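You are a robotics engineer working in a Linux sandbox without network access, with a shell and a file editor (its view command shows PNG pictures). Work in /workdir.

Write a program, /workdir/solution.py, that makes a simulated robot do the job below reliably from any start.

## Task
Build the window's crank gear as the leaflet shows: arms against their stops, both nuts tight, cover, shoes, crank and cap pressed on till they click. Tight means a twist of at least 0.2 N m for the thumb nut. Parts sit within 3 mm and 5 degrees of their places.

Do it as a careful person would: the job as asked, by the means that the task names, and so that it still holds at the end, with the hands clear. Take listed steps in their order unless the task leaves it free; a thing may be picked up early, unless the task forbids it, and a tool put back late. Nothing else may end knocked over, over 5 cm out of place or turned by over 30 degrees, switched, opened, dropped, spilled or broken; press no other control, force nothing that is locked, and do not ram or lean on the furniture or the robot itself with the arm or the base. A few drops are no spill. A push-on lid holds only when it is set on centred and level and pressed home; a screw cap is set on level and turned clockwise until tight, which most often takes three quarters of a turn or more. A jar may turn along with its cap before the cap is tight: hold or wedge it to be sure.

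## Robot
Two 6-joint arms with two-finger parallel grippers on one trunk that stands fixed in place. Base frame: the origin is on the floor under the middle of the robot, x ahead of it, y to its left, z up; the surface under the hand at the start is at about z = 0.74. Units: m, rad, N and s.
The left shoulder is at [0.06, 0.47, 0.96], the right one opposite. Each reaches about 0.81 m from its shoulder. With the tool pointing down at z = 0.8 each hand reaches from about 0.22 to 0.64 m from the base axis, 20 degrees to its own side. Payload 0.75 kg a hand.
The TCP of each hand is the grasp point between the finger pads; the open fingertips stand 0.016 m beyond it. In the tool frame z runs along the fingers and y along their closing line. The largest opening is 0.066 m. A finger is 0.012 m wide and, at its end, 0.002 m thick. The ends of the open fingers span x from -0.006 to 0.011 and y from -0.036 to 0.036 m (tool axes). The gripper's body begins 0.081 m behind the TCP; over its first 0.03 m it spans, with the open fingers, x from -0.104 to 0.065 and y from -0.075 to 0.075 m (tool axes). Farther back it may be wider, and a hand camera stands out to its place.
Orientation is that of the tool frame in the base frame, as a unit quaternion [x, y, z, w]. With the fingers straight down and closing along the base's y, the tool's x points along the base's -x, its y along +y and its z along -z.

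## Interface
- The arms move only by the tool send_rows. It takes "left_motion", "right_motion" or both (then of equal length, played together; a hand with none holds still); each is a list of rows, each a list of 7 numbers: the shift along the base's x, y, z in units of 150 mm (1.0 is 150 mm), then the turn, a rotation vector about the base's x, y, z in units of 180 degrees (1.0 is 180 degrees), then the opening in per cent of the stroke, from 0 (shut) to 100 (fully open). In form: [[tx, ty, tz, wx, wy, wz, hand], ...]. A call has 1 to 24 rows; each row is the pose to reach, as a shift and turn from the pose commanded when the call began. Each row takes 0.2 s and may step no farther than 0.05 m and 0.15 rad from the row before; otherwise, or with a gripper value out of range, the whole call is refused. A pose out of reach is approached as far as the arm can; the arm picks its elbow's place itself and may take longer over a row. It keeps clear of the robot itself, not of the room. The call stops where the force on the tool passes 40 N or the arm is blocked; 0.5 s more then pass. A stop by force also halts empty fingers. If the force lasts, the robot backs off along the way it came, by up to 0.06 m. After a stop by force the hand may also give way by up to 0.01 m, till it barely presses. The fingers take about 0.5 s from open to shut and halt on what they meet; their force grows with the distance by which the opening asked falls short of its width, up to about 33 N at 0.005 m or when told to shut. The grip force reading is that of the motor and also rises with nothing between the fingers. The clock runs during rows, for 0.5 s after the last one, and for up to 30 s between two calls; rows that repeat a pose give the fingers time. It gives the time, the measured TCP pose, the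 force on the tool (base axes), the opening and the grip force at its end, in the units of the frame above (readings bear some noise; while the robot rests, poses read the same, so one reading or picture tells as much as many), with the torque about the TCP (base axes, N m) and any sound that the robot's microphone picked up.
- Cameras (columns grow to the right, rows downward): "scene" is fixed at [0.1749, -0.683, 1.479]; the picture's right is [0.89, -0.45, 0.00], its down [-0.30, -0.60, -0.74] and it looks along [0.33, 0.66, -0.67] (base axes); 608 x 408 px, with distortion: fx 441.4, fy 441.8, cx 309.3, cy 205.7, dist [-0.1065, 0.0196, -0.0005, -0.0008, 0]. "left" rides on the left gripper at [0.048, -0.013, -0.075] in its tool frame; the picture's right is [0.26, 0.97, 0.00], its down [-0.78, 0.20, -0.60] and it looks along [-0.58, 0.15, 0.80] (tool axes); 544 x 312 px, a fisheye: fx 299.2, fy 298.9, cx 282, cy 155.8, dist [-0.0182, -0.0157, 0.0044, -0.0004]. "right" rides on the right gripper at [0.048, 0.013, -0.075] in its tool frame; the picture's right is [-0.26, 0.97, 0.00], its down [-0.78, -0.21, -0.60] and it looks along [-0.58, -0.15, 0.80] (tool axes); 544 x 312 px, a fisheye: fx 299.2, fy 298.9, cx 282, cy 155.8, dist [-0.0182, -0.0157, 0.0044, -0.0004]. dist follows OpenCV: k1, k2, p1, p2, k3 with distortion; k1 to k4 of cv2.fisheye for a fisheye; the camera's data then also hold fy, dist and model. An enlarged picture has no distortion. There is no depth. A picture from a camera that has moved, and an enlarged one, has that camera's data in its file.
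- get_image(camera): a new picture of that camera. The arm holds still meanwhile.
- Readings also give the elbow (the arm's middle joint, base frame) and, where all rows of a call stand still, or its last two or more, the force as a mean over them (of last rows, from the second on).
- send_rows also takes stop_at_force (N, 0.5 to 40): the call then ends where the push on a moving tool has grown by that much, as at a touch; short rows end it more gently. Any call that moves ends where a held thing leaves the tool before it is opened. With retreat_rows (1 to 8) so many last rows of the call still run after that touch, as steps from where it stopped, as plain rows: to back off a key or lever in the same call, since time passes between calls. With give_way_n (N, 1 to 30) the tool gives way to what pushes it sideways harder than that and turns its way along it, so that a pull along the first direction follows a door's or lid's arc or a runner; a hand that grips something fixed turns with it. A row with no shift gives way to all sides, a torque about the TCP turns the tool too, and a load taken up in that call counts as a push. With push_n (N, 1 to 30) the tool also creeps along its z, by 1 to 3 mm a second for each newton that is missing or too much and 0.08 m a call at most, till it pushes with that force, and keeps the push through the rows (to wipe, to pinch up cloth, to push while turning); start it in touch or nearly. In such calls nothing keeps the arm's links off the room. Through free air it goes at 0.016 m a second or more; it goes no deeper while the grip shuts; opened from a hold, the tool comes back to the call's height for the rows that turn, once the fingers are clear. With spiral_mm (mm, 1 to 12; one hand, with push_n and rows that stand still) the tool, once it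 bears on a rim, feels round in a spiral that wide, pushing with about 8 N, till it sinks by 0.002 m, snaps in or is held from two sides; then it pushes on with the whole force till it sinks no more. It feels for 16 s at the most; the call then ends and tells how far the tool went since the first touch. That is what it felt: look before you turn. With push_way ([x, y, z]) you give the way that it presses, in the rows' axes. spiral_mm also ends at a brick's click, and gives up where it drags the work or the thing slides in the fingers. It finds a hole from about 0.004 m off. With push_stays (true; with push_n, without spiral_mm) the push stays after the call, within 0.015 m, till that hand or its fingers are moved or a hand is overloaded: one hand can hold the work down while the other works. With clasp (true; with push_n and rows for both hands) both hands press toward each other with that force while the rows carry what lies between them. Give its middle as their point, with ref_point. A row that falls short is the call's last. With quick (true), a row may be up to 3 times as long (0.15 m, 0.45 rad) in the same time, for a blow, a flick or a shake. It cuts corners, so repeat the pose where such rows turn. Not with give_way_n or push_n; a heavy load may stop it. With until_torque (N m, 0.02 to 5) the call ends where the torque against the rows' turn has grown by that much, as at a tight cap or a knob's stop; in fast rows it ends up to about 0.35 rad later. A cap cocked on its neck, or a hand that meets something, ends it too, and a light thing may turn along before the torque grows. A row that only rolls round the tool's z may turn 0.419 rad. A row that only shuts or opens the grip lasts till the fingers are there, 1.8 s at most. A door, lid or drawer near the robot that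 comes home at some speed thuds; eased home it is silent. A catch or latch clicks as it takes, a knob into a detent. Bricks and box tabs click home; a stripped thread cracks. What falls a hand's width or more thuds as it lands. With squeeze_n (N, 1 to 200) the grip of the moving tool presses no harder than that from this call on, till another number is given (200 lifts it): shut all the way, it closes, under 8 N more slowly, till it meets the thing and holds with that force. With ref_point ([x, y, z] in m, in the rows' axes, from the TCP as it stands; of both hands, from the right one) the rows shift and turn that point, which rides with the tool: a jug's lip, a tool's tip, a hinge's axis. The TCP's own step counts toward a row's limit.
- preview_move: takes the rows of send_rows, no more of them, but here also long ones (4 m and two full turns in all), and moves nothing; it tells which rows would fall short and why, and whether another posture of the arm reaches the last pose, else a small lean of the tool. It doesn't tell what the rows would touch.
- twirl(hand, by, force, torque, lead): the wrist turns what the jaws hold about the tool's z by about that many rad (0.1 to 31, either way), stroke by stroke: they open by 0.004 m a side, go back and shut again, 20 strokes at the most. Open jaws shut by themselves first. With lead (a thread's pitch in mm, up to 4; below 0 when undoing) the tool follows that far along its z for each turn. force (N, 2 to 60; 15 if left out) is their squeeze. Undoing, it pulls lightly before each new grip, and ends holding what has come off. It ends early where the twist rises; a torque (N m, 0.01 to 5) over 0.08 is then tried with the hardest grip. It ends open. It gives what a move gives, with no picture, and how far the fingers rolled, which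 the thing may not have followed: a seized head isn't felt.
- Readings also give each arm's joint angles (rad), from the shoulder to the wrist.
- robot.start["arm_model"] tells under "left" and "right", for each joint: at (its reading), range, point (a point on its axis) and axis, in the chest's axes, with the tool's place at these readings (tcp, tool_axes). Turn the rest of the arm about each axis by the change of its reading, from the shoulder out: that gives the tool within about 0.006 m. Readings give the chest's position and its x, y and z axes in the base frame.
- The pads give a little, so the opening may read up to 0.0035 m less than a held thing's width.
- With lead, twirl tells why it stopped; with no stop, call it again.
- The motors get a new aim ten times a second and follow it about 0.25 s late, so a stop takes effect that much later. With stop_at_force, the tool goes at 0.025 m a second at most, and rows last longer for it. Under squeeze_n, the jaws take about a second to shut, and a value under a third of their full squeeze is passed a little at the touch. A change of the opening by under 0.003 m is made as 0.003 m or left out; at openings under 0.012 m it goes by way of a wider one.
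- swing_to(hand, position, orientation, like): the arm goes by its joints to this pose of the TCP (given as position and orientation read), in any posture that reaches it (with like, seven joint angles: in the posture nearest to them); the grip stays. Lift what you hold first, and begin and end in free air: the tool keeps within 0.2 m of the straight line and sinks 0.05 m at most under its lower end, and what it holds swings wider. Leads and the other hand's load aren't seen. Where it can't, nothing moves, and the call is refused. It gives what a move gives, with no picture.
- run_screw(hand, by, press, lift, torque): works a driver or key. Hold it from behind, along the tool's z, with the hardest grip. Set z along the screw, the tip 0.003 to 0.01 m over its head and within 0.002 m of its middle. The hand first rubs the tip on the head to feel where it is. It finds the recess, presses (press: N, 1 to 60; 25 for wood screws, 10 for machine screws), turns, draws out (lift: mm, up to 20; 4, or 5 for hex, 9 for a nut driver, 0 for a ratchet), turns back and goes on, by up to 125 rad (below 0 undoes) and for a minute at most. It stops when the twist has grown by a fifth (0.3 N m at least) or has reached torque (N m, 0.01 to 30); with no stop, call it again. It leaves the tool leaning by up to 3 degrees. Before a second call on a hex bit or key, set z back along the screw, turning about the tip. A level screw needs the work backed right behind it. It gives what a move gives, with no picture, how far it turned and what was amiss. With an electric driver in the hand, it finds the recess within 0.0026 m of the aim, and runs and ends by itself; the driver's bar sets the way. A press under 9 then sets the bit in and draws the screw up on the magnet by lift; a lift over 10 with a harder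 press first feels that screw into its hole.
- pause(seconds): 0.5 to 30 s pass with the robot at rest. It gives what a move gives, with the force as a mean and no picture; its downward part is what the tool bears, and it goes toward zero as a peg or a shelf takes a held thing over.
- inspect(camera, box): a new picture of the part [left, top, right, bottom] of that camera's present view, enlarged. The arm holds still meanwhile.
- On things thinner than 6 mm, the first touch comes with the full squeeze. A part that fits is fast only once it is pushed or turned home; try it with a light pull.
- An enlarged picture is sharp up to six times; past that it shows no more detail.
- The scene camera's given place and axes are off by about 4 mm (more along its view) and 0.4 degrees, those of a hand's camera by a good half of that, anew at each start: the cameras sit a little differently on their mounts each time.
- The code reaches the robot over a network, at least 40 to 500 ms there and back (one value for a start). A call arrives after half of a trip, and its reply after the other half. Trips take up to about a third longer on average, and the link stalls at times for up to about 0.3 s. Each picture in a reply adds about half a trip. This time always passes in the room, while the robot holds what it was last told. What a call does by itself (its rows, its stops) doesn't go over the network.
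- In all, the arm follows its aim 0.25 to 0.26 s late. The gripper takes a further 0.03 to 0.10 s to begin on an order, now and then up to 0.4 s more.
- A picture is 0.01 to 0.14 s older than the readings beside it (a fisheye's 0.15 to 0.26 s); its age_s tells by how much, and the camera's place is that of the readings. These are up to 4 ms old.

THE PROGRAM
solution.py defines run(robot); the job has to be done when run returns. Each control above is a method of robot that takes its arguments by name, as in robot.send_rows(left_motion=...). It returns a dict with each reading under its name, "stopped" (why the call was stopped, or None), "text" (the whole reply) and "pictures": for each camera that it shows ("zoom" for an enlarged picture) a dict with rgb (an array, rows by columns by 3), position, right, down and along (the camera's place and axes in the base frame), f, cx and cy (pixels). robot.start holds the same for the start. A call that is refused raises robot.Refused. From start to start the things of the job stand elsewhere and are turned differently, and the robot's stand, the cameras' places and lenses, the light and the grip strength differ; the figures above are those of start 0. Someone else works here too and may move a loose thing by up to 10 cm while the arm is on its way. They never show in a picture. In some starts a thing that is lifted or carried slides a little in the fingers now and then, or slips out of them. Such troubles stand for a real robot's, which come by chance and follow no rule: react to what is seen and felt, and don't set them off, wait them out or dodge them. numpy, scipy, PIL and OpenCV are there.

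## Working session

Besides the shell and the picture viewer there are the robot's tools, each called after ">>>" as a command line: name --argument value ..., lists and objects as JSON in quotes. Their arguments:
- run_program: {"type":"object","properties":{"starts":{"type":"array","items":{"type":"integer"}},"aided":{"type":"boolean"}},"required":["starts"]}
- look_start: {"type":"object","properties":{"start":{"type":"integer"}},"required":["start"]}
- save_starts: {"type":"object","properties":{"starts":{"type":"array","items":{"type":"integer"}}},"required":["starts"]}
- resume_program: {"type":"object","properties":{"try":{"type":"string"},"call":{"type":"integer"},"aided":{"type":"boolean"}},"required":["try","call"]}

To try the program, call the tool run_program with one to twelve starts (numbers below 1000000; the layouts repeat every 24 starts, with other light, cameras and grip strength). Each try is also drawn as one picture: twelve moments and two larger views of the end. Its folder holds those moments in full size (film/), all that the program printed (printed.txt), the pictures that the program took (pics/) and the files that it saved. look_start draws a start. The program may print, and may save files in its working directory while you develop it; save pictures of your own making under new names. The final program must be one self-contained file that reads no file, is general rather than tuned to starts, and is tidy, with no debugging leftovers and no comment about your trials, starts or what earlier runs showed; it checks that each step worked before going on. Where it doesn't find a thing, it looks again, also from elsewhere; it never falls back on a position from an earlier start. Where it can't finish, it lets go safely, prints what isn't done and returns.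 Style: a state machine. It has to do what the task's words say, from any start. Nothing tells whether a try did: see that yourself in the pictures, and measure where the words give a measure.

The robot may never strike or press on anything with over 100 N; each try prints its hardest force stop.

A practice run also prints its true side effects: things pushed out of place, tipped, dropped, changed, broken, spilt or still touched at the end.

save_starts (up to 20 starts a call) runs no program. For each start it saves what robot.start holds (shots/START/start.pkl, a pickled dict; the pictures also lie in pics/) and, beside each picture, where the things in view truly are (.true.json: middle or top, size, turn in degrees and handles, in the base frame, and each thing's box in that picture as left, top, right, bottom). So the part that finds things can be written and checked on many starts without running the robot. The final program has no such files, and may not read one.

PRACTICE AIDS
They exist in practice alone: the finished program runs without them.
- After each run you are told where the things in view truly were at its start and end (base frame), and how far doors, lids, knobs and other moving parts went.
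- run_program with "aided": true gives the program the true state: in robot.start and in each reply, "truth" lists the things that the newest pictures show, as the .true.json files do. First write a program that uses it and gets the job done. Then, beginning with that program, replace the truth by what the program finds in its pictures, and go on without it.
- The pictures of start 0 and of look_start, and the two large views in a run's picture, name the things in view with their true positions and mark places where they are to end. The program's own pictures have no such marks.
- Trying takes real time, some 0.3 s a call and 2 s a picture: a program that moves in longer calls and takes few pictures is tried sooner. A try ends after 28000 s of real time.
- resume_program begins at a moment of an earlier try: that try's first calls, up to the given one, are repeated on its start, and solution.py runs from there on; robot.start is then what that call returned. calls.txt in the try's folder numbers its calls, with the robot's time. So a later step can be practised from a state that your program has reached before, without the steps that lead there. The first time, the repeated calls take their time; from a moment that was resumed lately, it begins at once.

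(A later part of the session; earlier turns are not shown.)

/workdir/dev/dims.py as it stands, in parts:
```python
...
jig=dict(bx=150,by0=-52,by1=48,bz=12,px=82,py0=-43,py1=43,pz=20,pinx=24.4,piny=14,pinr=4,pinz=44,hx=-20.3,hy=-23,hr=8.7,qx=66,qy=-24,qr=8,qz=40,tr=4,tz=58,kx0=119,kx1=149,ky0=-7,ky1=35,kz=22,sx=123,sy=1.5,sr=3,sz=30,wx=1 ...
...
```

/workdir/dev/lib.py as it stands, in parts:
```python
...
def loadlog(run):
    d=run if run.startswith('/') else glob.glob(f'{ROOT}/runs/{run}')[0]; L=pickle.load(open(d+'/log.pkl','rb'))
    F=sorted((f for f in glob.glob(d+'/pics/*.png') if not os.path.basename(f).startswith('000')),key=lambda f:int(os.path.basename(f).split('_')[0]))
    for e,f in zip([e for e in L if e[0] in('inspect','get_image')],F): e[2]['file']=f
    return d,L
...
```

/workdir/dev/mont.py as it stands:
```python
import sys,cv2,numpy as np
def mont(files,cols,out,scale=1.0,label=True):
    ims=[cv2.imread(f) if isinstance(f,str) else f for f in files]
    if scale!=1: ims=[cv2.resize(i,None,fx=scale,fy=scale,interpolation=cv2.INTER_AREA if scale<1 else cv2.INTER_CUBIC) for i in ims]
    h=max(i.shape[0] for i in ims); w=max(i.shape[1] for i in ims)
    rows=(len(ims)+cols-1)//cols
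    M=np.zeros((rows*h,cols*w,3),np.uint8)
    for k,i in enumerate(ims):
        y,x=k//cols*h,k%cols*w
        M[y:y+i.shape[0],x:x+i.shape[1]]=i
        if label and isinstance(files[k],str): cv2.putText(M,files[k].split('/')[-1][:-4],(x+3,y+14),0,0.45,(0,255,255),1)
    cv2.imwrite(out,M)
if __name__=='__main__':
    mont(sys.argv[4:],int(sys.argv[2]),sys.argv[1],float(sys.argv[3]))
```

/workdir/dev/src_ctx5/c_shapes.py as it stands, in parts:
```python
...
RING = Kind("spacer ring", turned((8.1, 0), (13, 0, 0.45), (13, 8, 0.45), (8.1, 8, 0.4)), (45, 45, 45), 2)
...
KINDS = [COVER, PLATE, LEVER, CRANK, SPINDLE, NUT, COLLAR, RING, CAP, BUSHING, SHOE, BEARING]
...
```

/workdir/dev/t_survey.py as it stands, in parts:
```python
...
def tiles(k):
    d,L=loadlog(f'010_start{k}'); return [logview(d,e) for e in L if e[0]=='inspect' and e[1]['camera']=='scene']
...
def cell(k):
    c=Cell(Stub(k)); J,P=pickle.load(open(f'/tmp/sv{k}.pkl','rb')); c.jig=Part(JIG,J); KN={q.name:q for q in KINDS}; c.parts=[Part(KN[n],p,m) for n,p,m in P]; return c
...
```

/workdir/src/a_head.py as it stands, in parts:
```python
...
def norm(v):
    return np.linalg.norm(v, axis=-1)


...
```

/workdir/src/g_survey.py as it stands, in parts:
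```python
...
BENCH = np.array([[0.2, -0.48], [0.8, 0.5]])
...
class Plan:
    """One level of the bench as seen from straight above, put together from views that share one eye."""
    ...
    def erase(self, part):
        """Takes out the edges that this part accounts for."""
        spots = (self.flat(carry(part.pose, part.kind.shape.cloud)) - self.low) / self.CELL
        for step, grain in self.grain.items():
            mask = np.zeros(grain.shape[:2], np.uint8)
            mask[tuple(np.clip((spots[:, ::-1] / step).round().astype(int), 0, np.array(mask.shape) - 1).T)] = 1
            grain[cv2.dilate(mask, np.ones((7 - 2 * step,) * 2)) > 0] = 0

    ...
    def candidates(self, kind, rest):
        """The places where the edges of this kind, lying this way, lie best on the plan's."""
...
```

View /tmp/m.png

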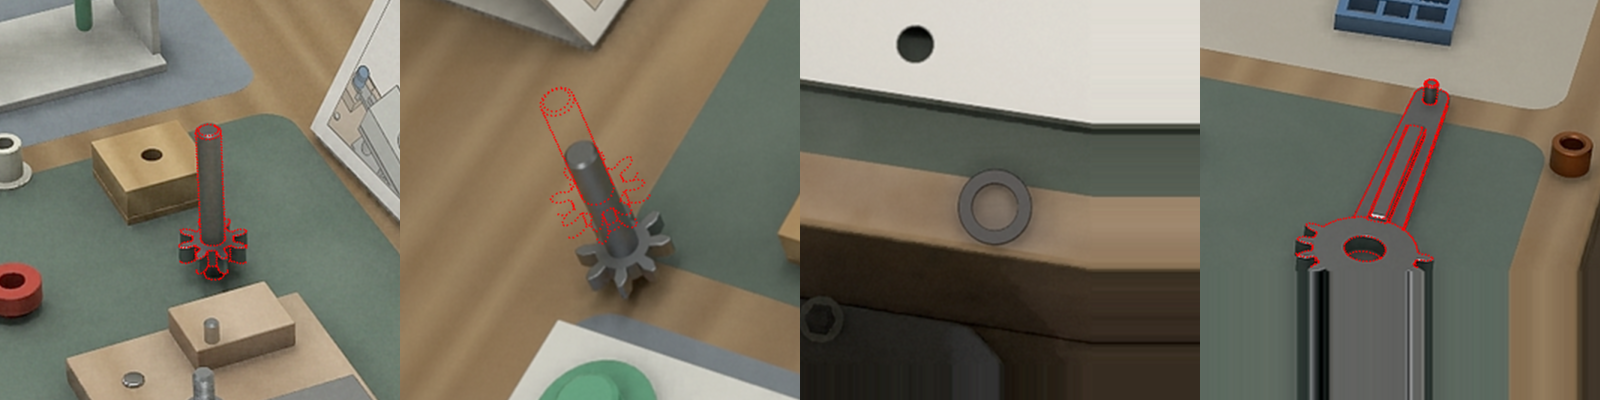

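```bash
cd /workdir/dev && sed -n '/def candidates/,/^def judged/p' src_ctx5/g_survey.py; sed -n '/^def recognise/,$p' src_ctx5/g_survey.py; cat > a_tmp.py <<'EOF'
from t_survey import *
k,kind=4,RING
c=cell(k); V=tiles(k); plan=Plan(V,BENCH); g0=norm(plan.grain[1]).copy()
for p in (c.jig,*c.parts): plan.erase(p)
g=norm(plan.grain[1]); cv2.imwrite('/tmp/m.png',np.hstack([np.rot90(g0[150:650,:300]),np.rot90(g[150:650,:300])]).clip(0,1)*255)
print([(p.pose[:2,3].round(3),round(p.merit,2)) for p in plan.candidates(kind,kind.rests[0])[:8]], c.jig.pose[:2,3])
EOF
python a_tmp.py
```

```text
    def candidates(self, kind, most):
        """The places where the edges of this kind lie best on the plan's."""
        shape, found = kind.shape, []
        step = 2 if shape.radius > 0.042 else 1
        grain, cell = self.grain[step], step * self.CELL
        yaws = np.arange(0, kind.period, min(0.26, 0.008 / shape.radius)) if kind.period else [0]
        size = np.array(grain.shape[1::-1])
        cuts = [np.linspace(0, n, 1 + int(np.ceil(n / min(170, 5 / shape.high[2])))).astype(int) for n in size]
        padded = np.pad(grain, ((200, 200), (200, 200), (0, 0)))
        for (x0, x1), (y0, y1) in itertools.product(*(list(zip(c, c[1:])) for c in cuts)):
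            centre = np.r_[self.low + cell * np.array([x0 + x1, y0 + y1]) / 2, TABLE]
            for rest, yaw in itertools.product(kind.rests, yaws):
                turned = frame(axes=rot_z(yaw)) @ rest
                stencil, (u, v) = self.stencil(shape, frame(centre) @ turned, cell)
                h, w = stencil.shape[:2]
                window = padded[200 + y0 - v:199 + y1 - v + h, 200 + x0 - u:199 + x1 - u + w]
                score = cv2.matchTemplate(window, stencil, cv2.TM_CCORR)
                for i in peaks(score, 9)[:2 if kind.period else 8]:
                    place = self.low + cell * np.array([x0 + i % (x1 - x0), y0 + i // (x1 - x0)])
                    found.append(Part(kind, frame([*place, TABLE]) @ turned, score.flat[i]))
        return distinct(found, most)


def distinct(parts, most):
    """The best of these parts, leaving out those that lie as a better one does."""
    kept = []
    for part in sorted(parts, key=lambda p: -p.merit):
        if not any(norm(part.middle - k.middle) < 0.008 and (part.pose[:3, :3] * k.pose[:3, :3]).sum() > 2.7 for k in kept):
            kept.append(part)
            if len(kept) == most:
                break
    return kept


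def recognise(plan, kind, possible=lambda part: True):
    """The likeliest parts of a kind in the plan, best first."""
    found = []
    for part in itertools.islice(filter(possible, plan.candidates(kind, 80)), 12 if kind.period else 25):
        views = [v for v in plan.views if v.shows(v.project(part.middle), -0.5 * kind.shape.radius * v.scale_at(part.middle))]
        if views:
            misfit = colour_misfit(colour_of(views, part), kind.colour)
            if misfit < 4:
                doubt = level_doubt(0.004, 0.0003, 0.003, 0.1 if kind.period else 1e-4)
                fit = refine(views, kind.shape, part.pose, doubt, widths=(6, 4, 2.5, 1.6, 1.1, 1))
                found.append(Part(kind, fit.pose, 0.3 * part.merit + 0.7 * fit.score - 0.03 * misfit ** 2))
    return distinct(found, 6)
def recognise(plan, kind, possible=lambda part: True):
    """The likeliest parts of a kind in the plan, best first."""
    found = []
    for part in itertools.islice(filter(possible, plan.candidates(kind, 80)), 12 if kind.period else 25):
        views = [v for v in plan.views if v.shows(v.project(part.middle), -0.5 * kind.shape.radius * v.scale_at(part.middle))]
        if views:
            misfit = colour_misfit(colour_of(views, part), kind.colour)
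            if misfit < 4:
                doubt = level_doubt(0.004, 0.0003, 0.003, 0.1 if kind.period else 1e-4)
                fit = refine(views, kind.shape, part.pose, doubt, widths=(6, 4, 2.5, 1.6, 1.1, 1))
                found.append(Part(kind, fit.pose, 0.3 * part.merit + 0.7 * fit.score - 0.03 * misfit ** 2))
    return distinct(found, 6)
[(array([0.73, 0.36]), np.float32(0.69)), (array([0.73, 0.43]), np.float32(0.62)), (array([0.48, 0.31]), np.float32(0.58)), (array([0.54, 0.31]), np.float32(0.56)), (array([0.73, 0.39]), np.float32(0.56)), (array([0.6 , 0.31]), np.float32(0.55)), (array([0.41, 0.05]), np.float32(0.54)), (array([ 0.49, -0.41]), np.float32(0.42))] [ 0.54 -0.09][ WARN:0@1.593] global loadsave.cpp:1063 imwrite_ Unsupported depth image for selected encoder is fallbacked to CV_8U.
```

View /tmp/m.png

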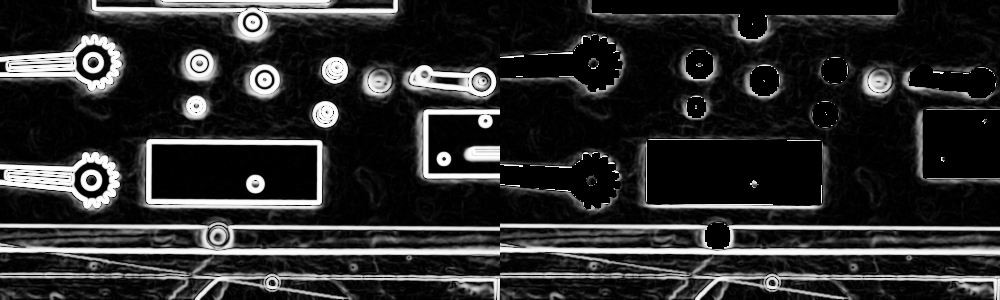

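```bash
cd /workdir && cat > dev/a_tmp.py <<'EOF'
from lib import *
import collections
D=collections.defaultdict(list); KN={k.name:k for k in KINDS}
for r in ('020_start0','020_start2','020_start6','020_start8'):
    d,L=loadlog(r)
    for e in L:
        if e[0]=='note' and e[2]=='take' and e[1]['score']>.5: n=e[1]['items'][0][0]; D[n].append(e[1]['swell']*KN[n].shape.radius/3e-4)
for n,v in D.items(): print(n,len(v),np.percentile(v,[0,10,50,90,100]))
EOF
python dev/a_tmp.py
```

```text
bearing 14 [-0.89 -0.84 -0.32  0.12  0.34]
bushing 27 [-0.91 -0.41  0.41  1.09  1.19]
toothed arm 44 [-1.16 -0.6  -0.07  0.92  2.32]
spacer ring 29 [-2.35 -0.48  0.03  0.53  1.13]
spindle 16 [-1.07 -0.86  0.55  1.36  1.59]
top plate 16 [-2.21 -1.44  0.18  1.84  2.88]
thumb nut 27 [-0.74 -0.25  0.34  1.1   1.65]
collar 6 [-1.05 -0.82 -0.04  0.31  0.45]
shoe 9 [-0.22 -0.22  0.02  0.48  0.73]
cover 8 [-3.4  -3.08 -1.51 -0.07  0.17]
crank 6 [-1.81 -1.76 -1.13  0.03  0.08]
cap 3 [-0.36 -0.35 -0.31  0.16  0.27]
```

```bash
cd /workdir && ls && ls src dev && wc -l src/*
```

```text
dev
pics
runs
shots
solution.py
src
start0
dev:
a_tmp.py
base0.py
base1.py
brief.py
cam0.py
close.py
dims.pkl
dims.py
ed.py
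errfit.py
fingerfit.py
fit2.py
fit3.py
fit4.py
fitdims.py
handcal.pkl
handcal.py
kin0.py
lib.py
mk.py
mock.py
mont.py
rec.py
run_grasps.py
see.py
src_ctx5
t_cal.py
t_route.py
t_survey.py
t_sv2.py
topview.py

src:
a_head.py
b_solids.py
c_shapes.py
d_camera.py
e_fit.py
f_arm.py
g_survey.py
h_plan.py
i_cell.py
j_handling.py
k_job.py
    93 src/a_head.py
   209 src/b_solids.py
   123 src/c_shapes.py
   104 src/d_camera.py
    97 src/e_fit.py
   301 src/f_arm.py
   174 src/g_survey.py
   280 src/h_plan.py
   154 src/i_cell.py
   373 src/j_handling.py
   293 src/k_job.py
  2201 total
```

```bash
cd /workdir && cat src/a_head.py src/b_solids.py src/c_shapes.py
```

```text
"""Builds the window crank gear of the leaflet with two arms."""
import collections
import contextlib
import functools
import itertools

import cv2
import numpy as np
from scipy.linalg import block_diag
from scipy.sparse.csgraph import dijkstra
from scipy.spatial import ConvexHull
from scipy.spatial.transform import Rotation

MM = 1e-3
TABLE = 0.74
MAT = 0.7 * MM                          # so much of a thing's foot is hidden in the mat
UP = np.array([0.0, 0.0, 1.0])


# ---------------------------------------------------------------- frames

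def rot_x(a):
    c, s = np.cos(a), np.sin(a)
    return np.array([[1, 0, 0], [0, c, -s], [0, s, c]])


def rot_y(a):
    c, s = np.cos(a), np.sin(a)
    return np.array([[c, 0, s], [0, 1, 0], [-s, 0, c]])


def rot_z(a):
    c, s = np.cos(a), np.sin(a)
    return np.array([[c, -s, 0], [s, c, 0], [0, 0, 1]])


def rot(vector):
    return cv2.Rodrigues(np.asarray(vector, float))[0]


def rotvec(matrix):
    return Rotation.from_matrix(matrix).as_rotvec()


def frame(place=(0, 0, 0), axes=None):
    T = np.eye(4)
    T[:3, 3] = place
    if axes is not None:
        T[:3, :3] = axes
    return T


def inverse(T):
    return frame(-T[:3, :3].T @ T[:3, 3], T[:3, :3].T)


def carry(T, points):
    return np.asarray(points, float) @ T[:3, :3].T + T[:3, 3]


def nudged(T, twist):
    """T shifted by twist[:3] and turned about its own origin by twist[3:], in its parent's axes."""
    return frame(T[:3, 3] + twist[:3], rot(twist[3:]) @ T[:3, :3])


def gap(A, B):
    """The twist that takes B to A."""
    return np.r_[A[:3, 3] - B[:3, 3], rotvec(A[:3, :3] @ B[:3, :3].T)]


def raised(T, height):
    return frame(T[:3, 3] + UP * height, T[:3, :3])


def about(point, turn):
    """The frame that turns things by a rotation vector about a point."""
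    return frame(point, rot(turn)) @ frame(-point)


def yaw_of(T):
    return np.arctan2(T[1, 0], T[0, 0])


def wrap(angle, period=2 * np.pi):
    return (angle + period / 2) % period - period / 2


def norm(v):
    return np.linalg.norm(v, axis=-1)


def unit(v):
    return v / (norm(v)[..., None] + 1e-12)


# ---------------------------------------------------------------- solids

SPACING = 1.37 * MM


def spread(length, least=1):
    count = max(least, int(length / SPACING + 0.5))
    return (np.arange(count) + 0.5) / count


def circle_edge(x, y, z, radius):
    a = 2 * np.pi * spread(2 * np.pi * radius, 16)
    c, s, zero = np.cos(a), np.sin(a), 0 * a
    return np.c_[x + radius * c, y + radius * s, z + zero], np.c_[-s, c, zero]


def line_edge(a, b):
    a, b = np.asarray(a, float), np.asarray(b, float)
    t = spread(norm(b - a))[:, None]
    return a + t * (b - a), unit(b - a) + 0 * t


def corner_angles(outline):
    d = unit(np.roll(outline, -1, 0) - outline)
    return np.arccos(np.clip((d * np.roll(d, 1, 0)).sum(1), -1, 1))


class Profile:
    """Signed distance to a flat outline with round holes, kept as a grid."""

    def __init__(self, outline, holes=()):
        self.outline, self.holes, self.grid = outline, holes, None

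    def draw(self):
        self.low = self.outline.min(0) - 6 * MM
        span = self.outline.max(0) + 6 * MM - self.low
        self.cell = max(0.1 * MM, np.sqrt(span.prod() / 3e5))
        mask = np.zeros((span / self.cell).astype(int)[::-1] + 1, np.uint8)
        cv2.fillPoly(mask, [np.round((self.outline - self.low) / self.cell * 16).astype(np.int32)], 1, shift=4)
        for x, y, r in self.holes:
            centre = np.round((np.array([x, y]) - self.low) / self.cell * 16).astype(int)
            cv2.circle(mask, tuple(map(int, centre)), int(r / self.cell * 16), 0, -1, shift=4)
        outside, inside = (cv2.distanceTransform(m, cv2.DIST_L2, 5) for m in (1 - mask, mask))
        self.grid = (outside - np.maximum(inside - 1, 0)) * self.cell

    def distance(self, u, v):
        if self.grid is None:
            self.draw()
        i, j = (v - self.low[1]) / self.cell, (u - self.low[0]) / self.cell
        ci, cj = np.clip(i, 0, self.grid.shape[0] - 1), np.clip(j, 0, self.grid.shape[1] - 1)
        return self.grid[(ci + 0.5).astype(int), (cj + 0.5).astype(int)] + np.hypot(i - ci, j - cj) * self.cell


class Prism:
    """An anticlockwise outline (mm) with round holes, drawn out along z and chamfered at the top."""

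    def __init__(self, outline, z0, z1, holes=(), chamfer=0):
        self.outline, self.chamfer = np.array(outline, float) * MM, chamfer * MM
        self.z0, self.z1, self.holes = z0 * MM, z1 * MM, np.array(holes, float).reshape(-1, 3) * MM
        self.low, self.high = np.r_[self.outline.min(0), self.z0], np.r_[self.outline.max(0), self.z1]
        self.profile = Profile(self.outline, self.holes)
        edges = []
        for a, b, bend in zip(self.outline, np.roll(self.outline, -1, 0), corner_angles(self.outline)):
            edges += [line_edge([*a, z], [*b, z]) for z in (self.z0, self.z1 - self.chamfer)]
            if chamfer:
                along = self.chamfer * unit(b - a)
                inward = np.array([-along[1], along[0]])
                edges.append(line_edge([*(a + inward + along), self.z1], [*(b + inward - along), self.z1]))
            if bend > 1.2 and z1 - z0 > 3:
                edges.append(line_edge([*a, self.z0], [*a, self.z1 - self.chamfer]))
        edges += [circle_edge(x, y, z, r) for x, y, r in self.holes for z in (self.z0, self.z1)]
        self.creases = [np.vstack(e) for e in zip(*edges)]

    def distance(self, X):
        a = self.profile.distance(X[..., 0], X[..., 1])
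        b = np.maximum(self.z0 - X[..., 2], X[..., 2] - self.z1)
        square = np.minimum(np.maximum(a, b), 0) + np.hypot(np.maximum(a, 0), np.maximum(b, 0))
        return np.maximum(square, (a + X[..., 2] - self.z1 + self.chamfer) / np.sqrt(2))

    def edges(self, eye):
        return self.creases


class Lathe:
    """A section of (radius, z) corners (mm), turned about an upright axis."""

    def __init__(self, section, x=0, y=0):
        self.section, self.centre = np.array(section, float) * MM, np.array([x, y, 0]) * MM
        r, z = self.section.T
        self.low = self.centre + [-r.max(), -r.max(), z.min()]
        self.high = self.centre + [r.max(), r.max(), z.max()]
        self.profile = Profile(np.c_[np.where(r > 0, r, -r.max()), z])
        edges = [circle_edge(*self.centre[:2], b, a)
                 for a, b, bend in zip(r, z, corner_angles(self.section)) if a > 0 and bend > 0.6]
        self.creases = [np.vstack(e) for e in zip(*edges)]

    def distance(self, X):
        return self.profile.distance(np.hypot(X[..., 0] - self.centre[0], X[..., 1] - self.centre[1]), X[..., 2])

    def edges(self, eye):
        """Creases, and the lines along which the walls turn away from the eye."""
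        edges, eye = [self.creases], eye - self.centre
        away, bearing = np.hypot(*eye[:2]), np.arctan2(eye[1], eye[0])
        for (r0, z0), (r1, z1) in zip(self.section[:-1], self.section[1:]):
            if z1 - z0 > 0.9 * MM:
                cosine = (r0 + (r1 - r0) / (z1 - z0) * (eye[2] - z0)) / (away + 1e-9)
                for side in (1, -1) if abs(cosine) < 0.95 else ():
                    a = bearing + side * np.arccos(cosine)
                    out = np.array([np.cos(a), np.sin(a), 0])
                    edges.append(line_edge(self.centre + r0 * out + z0 * UP, self.centre + r1 * out + z1 * UP))
        return [np.vstack(e) for e in zip(*edges)]


class Hull:
    """A convex body that hides things but is not itself looked for."""

    def __init__(self, corners):
        corners = np.array(corners, float)
        self.planes, self.low, self.high = ConvexHull(corners).equations, corners.min(0), corners.max(0)

    def distance(self, X):
        return (X @ self.planes[:, :3].T + self.planes[:, 3]).max(-1)


class Wire:
    """Straight edges (mm) that hide nothing."""

    def __init__(self, lines):
        lines = np.array(lines, float) * MM
        self.low, self.high = lines.min((0, 1)), lines.max((0, 1))
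        self.creases = [np.vstack(e) for e in zip(*(line_edge(a, b) for a, b in lines))]

    def distance(self, X):
        return np.ones(X.shape[:-1])

    def edges(self, eye):
        return self.creases


class Shape:
    def __init__(self, *solids):
        self.solids = solids
        self.low, self.high = np.min([s.low for s in solids], 0), np.max([s.high for s in solids], 0)
        self.middle = (self.low + self.high) / 2
        self.radius = norm(self.high - self.middle)

    def distance(self, X):
        return np.min([s.distance(X) for s in self.solids], 0)

    def cloud(self):
        """Points that fill the shape."""
        ticks = [a + (b - a) * spread((b - a) * 0.8, 2) for a, b in zip(self.low, self.high)]
        grid = np.stack(np.meshgrid(*ticks), -1).reshape(-1, 3)
        return grid[self.distance(grid) < 0]

    def sample(self):
        """Some points along its creases and within it."""
        return np.vstack([thinned(np.vstack([solid.creases[0] for solid in self.solids]), 260), thinned(self.cloud, 100)])

    def edges(self, eye):
        return [np.vstack(e) for e in zip(*(s.edges(eye) for s in self.solids))]

    def hides(self, X, eye):
        """Which of the points X this shape hides from the eye, all in its own frame."""
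        way = eye - X
        way[np.abs(way) < 1e-9] = 1e-9
        hidden = np.zeros(len(X), bool)
        for solid in self.solids:
            a, b = (solid.low - X) / way, (solid.high - X) / way
            near, far = np.maximum(np.minimum(a, b).max(1), 0), np.minimum(np.maximum(a, b).min(1), 1)
            hit = np.flatnonzero((far >= near) & ~hidden)
            if len(hit):
                t = near[hit, None] + (far - near)[hit, None] * np.linspace(0, 1, 20) ** 1.5
                hidden[hit] = solid.distance(X[hit, None] + t[..., None] * way[hit, None]).min(1) < -0.12 * MM
        return hidden


def box(x0, x1, y0, y1):
    return [(x0, y0), (x1, y0), (x1, y1), (x0, y1)]


def chamfered(*corners):
    """A section from corners (radius, z) and (radius, z, chamfer)."""
    section, points = [], np.array([corner[:2] for corner in corners], float)
    for corner, point, *sides in zip(corners, points, np.roll(points, 1, 0), np.roll(points, -1, 0)):
        section += [point + corner[2] * unit(side - point) for side in sides] if corner[2:] else [point]
    return section


def rod(radius, z0, z1, *chamfer):
    return chamfered((0, z0), (radius, z0), (radius, z1, *chamfer), (0, z1))


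def tooth(angle, flank):
    """The outline of a gear tooth whose flank is given as (radius, half width) corners."""
    corners = [(r, -w, 0) for r, w in flank] + [(r, w, 0) for r, w in flank[::-1]]
    return [tuple(c[:2]) for c in np.array(corners) @ rot_z(np.radians(angle)).T]


def arc(radius, first, last, count):
    return [(radius * np.cos(a), radius * np.sin(a)) for a in np.radians(np.linspace(first, last, count))]


def thinned(points, most):
    return points[np.linspace(0, len(points) - 1, min(most, len(points))).astype(int)]


# ---------------------------------------------------------------- the kit (mm, each thing's foot at z = 0)

PIVOT, POST, BORE, STOP = (24.4, 14), (66, -24), (-20.8, -22.7), (122, 2.2)
ARM_PIN, STOPPED = 110.1, 12.5           # the pin at the end of a toothed arm, and its y with the arm at its stop
PLATE_TOP, KNOB = 22, 60.3


def jig_shape():
    solids = [Prism(box(-150, 150, -49.1, 50.7), 0, 12),
              Prism(box(-81.8, 81.8, -42, 43.8), 12, PLATE_TOP, [(*BORE, 8.7)])]
    for s in (1, -1):
        solids += [Lathe(rod(3.95, PLATE_TOP, 45.5, 0.8), s * PIVOT[0], PIVOT[1]),
                   Lathe(rod(7.95, PLATE_TOP, 41.2), s * POST[0], POST[1]),
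                   Lathe(rod(3.9, 41.2, 58, 0.8), s * POST[0], POST[1]),
                   Prism(box(*sorted([s * 118.1, s * 147.9]), -5.9, 35.7), 12, 23.5),
                   Lathe(rod(2.9, 23.5, 32.9, 0.6), s * STOP[0], STOP[1]),
                   Lathe(rod(4.05, 12, 12.8), s * 125.1, -29.5)]
    return Shape(*solids)


def arm_shape():
    teeth = [tooth(185.65 + 22.5 * k, [(20.2, 2.25), (24, 1.75), (26.3, 0.78)]) for k in range(-5, 5)]
    edge = [(17, -10.2), (114.5, -7), (118, -5.5), (119.5, -2)]
    return Shape(Prism(sum(teeth, []) + arc(20.3, 290, 420, 14), 0, 8, [(0, 0, 8)]),
                 Prism(edge + [(x, -y) for x, y in edge[::-1]], 0, 4.1),
                 Prism(box(18.3, 85.1, -4, 4), 4.1, 9.2, (), 1.1), Lathe(rod(2.8, 4.1, 13.3, 0.6), ARM_PIN, 0))


def spindle_shape():
    teeth = [tooth(45 * k, [(8.3, 1.55), (12, 1.9), (14.5, 0.7)]) for k in range(8)]
    return Shape(Lathe([(0, 0), (3, 0), (4, 1), (4, 11.3), (0, 11.3)]), Prism(sum(teeth, []), 11.3, 19),
                 Lathe(rod(4.95, 19, 72, 1)))


def plate_shape():
    holes = [(s * x, y, 4.5) for x, y in (PIVOT, POST) for s in (1, -1)] + [(*BORE, 8.25)]
    return Shape(Prism(box(-84.1, 84.1, -41.1, 23.1), 0, 4.8, holes), Prism(box(2.5, 39.4, -21.5, -15.3), 4.8, 16.7))


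def crank_shape():
    return Shape(Lathe(rod(12.1, 0, 14.2)), Lathe(rod(4, 14.2, 21, 0.7)),
                 Prism([(9, -7), (66.7, -5.1), (66.7, 5.1), (9, 7)], 0.4, 7.6),
                 Lathe([(0, 7.6), (3.85, 7.6), (4.15, 11.3), (8.5, 23.6), (7.8, 26.8), (5.7, 29.5), (0, 30.5)], KNOB, 0))


def turned(*corners):
    return Shape(Lathe(chamfered(*corners)))


class Kind:
    """A sort of part. It looks the same again after a turn by its period (0: after any turn).

    Its rests are the ways in which it can lie: upright first, then tipped by (pitch, roll, spin) in degrees."""

    def __init__(self, name, shape, colour, count=1, period=0.0, tipped=()):
        self.name, self.shape, self.colour, self.count, self.period = name, shape, np.array(colour), count, period
        ways = Rotation.from_euler("YXZ", [(0, 0, 0), *tipped], degrees=True).as_matrix()
        self.rests = [frame(-UP * (shape.sample @ axes[2]).min(), axes) for axes in ways]
        self.turns = np.array([frame(axes=rot_z(a)) for a in np.arange(0, WHOLE - 1e-3, period or WHOLE / 48)])

    def period_at(self, pose):
        """The turn about the upright after which it looks the same at this pose."""
        return self.period if abs(pose[2, 2]) > 0.95 else WHOLE


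WHOLE = 2 * np.pi
SIDEWAYS, HEADLONG = (90, 0, 0), (180, 0, 0)
JIG = Kind("jig", jig_shape(), (150, 130, 110), period=WHOLE)
BEARING = Kind("bearing", turned((4.4, 0), (8, 0, 0.5), (8, 12, 0.45), (4.4, 12, 0.9)), (85, 50, 24), tipped=[SIDEWAYS])
BUSHING = Kind("bushing", turned((4.45, 0), (10.8, 0), (10.8, 2), (7.5, 2), (7.5, 17.5, 0.4), (4.45, 17.5)),
               (135, 132, 118), 2, tipped=[(102, 0, 0), HEADLONG])
LEVER = Kind("toothed arm", arm_shape(), (120, 120, 120), 2, WHOLE)
RING = Kind("spacer ring", turned((8.1, 0), (13, 0, 0.45), (13, 8, 0.45), (8.1, 8, 0.4)), (45, 45, 45), 2,
            tipped=[SIDEWAYS])
SPINDLE = Kind("spindle", spindle_shape(), (62, 64, 58), period=WHOLE / 8, tipped=[(99.5, 0, 22.5)])
PLATE = Kind("top plate", plate_shape(), (145, 146, 146), period=WHOLE)
NUT = Kind("thumb nut", turned((4.5, 0), (8, 0), (8, 4.2), (12.45, 4.2), (12.45, 14), (4.5, 14)), (140, 108, 32), 2,
           tipped=[SIDEWAYS, HEADLONG])
COLLAR = Kind("collar", turned((5.4, 0), (7.75, 0, 0.9), (7.75, 5.3), (11.85, 5.3), (11.85, 13.9), (5.4, 13.9)),
              (135, 54, 45), tipped=[SIDEWAYS, HEADLONG])
SHOE = Kind("shoe", turned((0, 9.5), (3.3, 9.5), (3.3, 0), (9, 0), (9, 13, 1), (0, 13)), (59, 97, 143), 2,
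            tipped=[SIDEWAYS, HEADLONG])
COVER = Kind("cover", Shape(Prism(box(-83.9, 83.9, -40.9, 18.1), 0, 24, [(*BORE, 6.3)])), (180, 184, 180), period=WHOLE)
CRANK = Kind("crank", crank_shape(), (140, 143, 140), period=WHOLE, tipped=[(5.3, 85.5, 0), (5.3, -85.5, 0)])
CAP = Kind("cap", turned((0, 8), (4.5, 8), (4.5, 0), (11, 0), (11, 9.9), (6.5, 11.7), (0, 12.5)), (88, 90, 98),
           tipped=[SIDEWAYS, HEADLONG])
KINDS = [COVER, PLATE, LEVER, CRANK, SPINDLE, NUT, COLLAR, RING, CAP, BUSHING, SHOE, BEARING]
SNAPS = (COVER, SHOE, CRANK, CAP)


def finger_shape(opening):
    """Both fingers and their carriage in the tool's frame."""
    corners = np.array([(-1.6, -0.4, 16.5), (10.6, -0.4, 16.5), (-1.6, 2.5, 16.5), (10.6, 2.5, 16.5), (-28, 6.8, -56),
                        (33, 6.8, -56), (-25, 22, -42), (30, 22, -42), (-30, 22, -76), (33, 22, -76)]) * MM
    return Shape(*(Hull((corners + [0, opening / 2, 0]) * [1, s, 1]) for s in (1, -1)))


def finger_edges(opening):
    """The edges of the fingers' inner faces that the hand's camera sees against the table."""
    y = 496.5 * opening - 0.1
    return Shape(Wire([[(x0, s * (y + y0), z0), (x1, s * (y + y1), z1)] for s in (1, -1) for x0, y0, z0, x1, y1, z1
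                       in [(-1.63, 0.15, 14.5, -15.93, 4.18, -25), (-0.1, 0, 16, 4.5, 0, 16)]]))


@functools.cache
def hand_points(opening):
    """Points on the fingers and on the body of the hand, in the tool's frame."""
    points = []
    for z in (16.5, 14, 11, 7, 2, -4, -11, -19, -28, -38, -48, -58):
        back, front, thick = (np.interp(z, [-56, -42, 2.5, 16.5], sizes)
                              for sizes in ([-28, -23, -6.3, -1.4], [33, 28, 11.5, 10.3], [22, 22, 3.4, 2.3]))
        for x, y, side in itertools.product(np.linspace(back, front, 3 + int((front - back) / 8)), (0, thick), (1, -1)):
            points.append((x, side * (opening / 2 / MM + y), z))
    for low, high in [((-22, -78, -100), (22, 78, -76)), ((37, -24, -102), (65, 24, -75)), ((-132, -26, -150), (-68, 26, -92))]:
        grid = np.stack(np.meshgrid(*(np.linspace(a, b, 2 + int((b - a) / 11)) for a, b in zip(low, high))), -1)
        points += [p for p in grid.reshape(-1, 3) if p[2] == high[2] or p[0] in (low[0], high[0])]
    return np.array(points) * MM


HAND_CORNERS = hand_points(0.066)[ConvexHull(hand_points(0.066)).vertices]
FINGER_POINTS = int((hand_points(0)[:, 2] > -0.06).sum())
```

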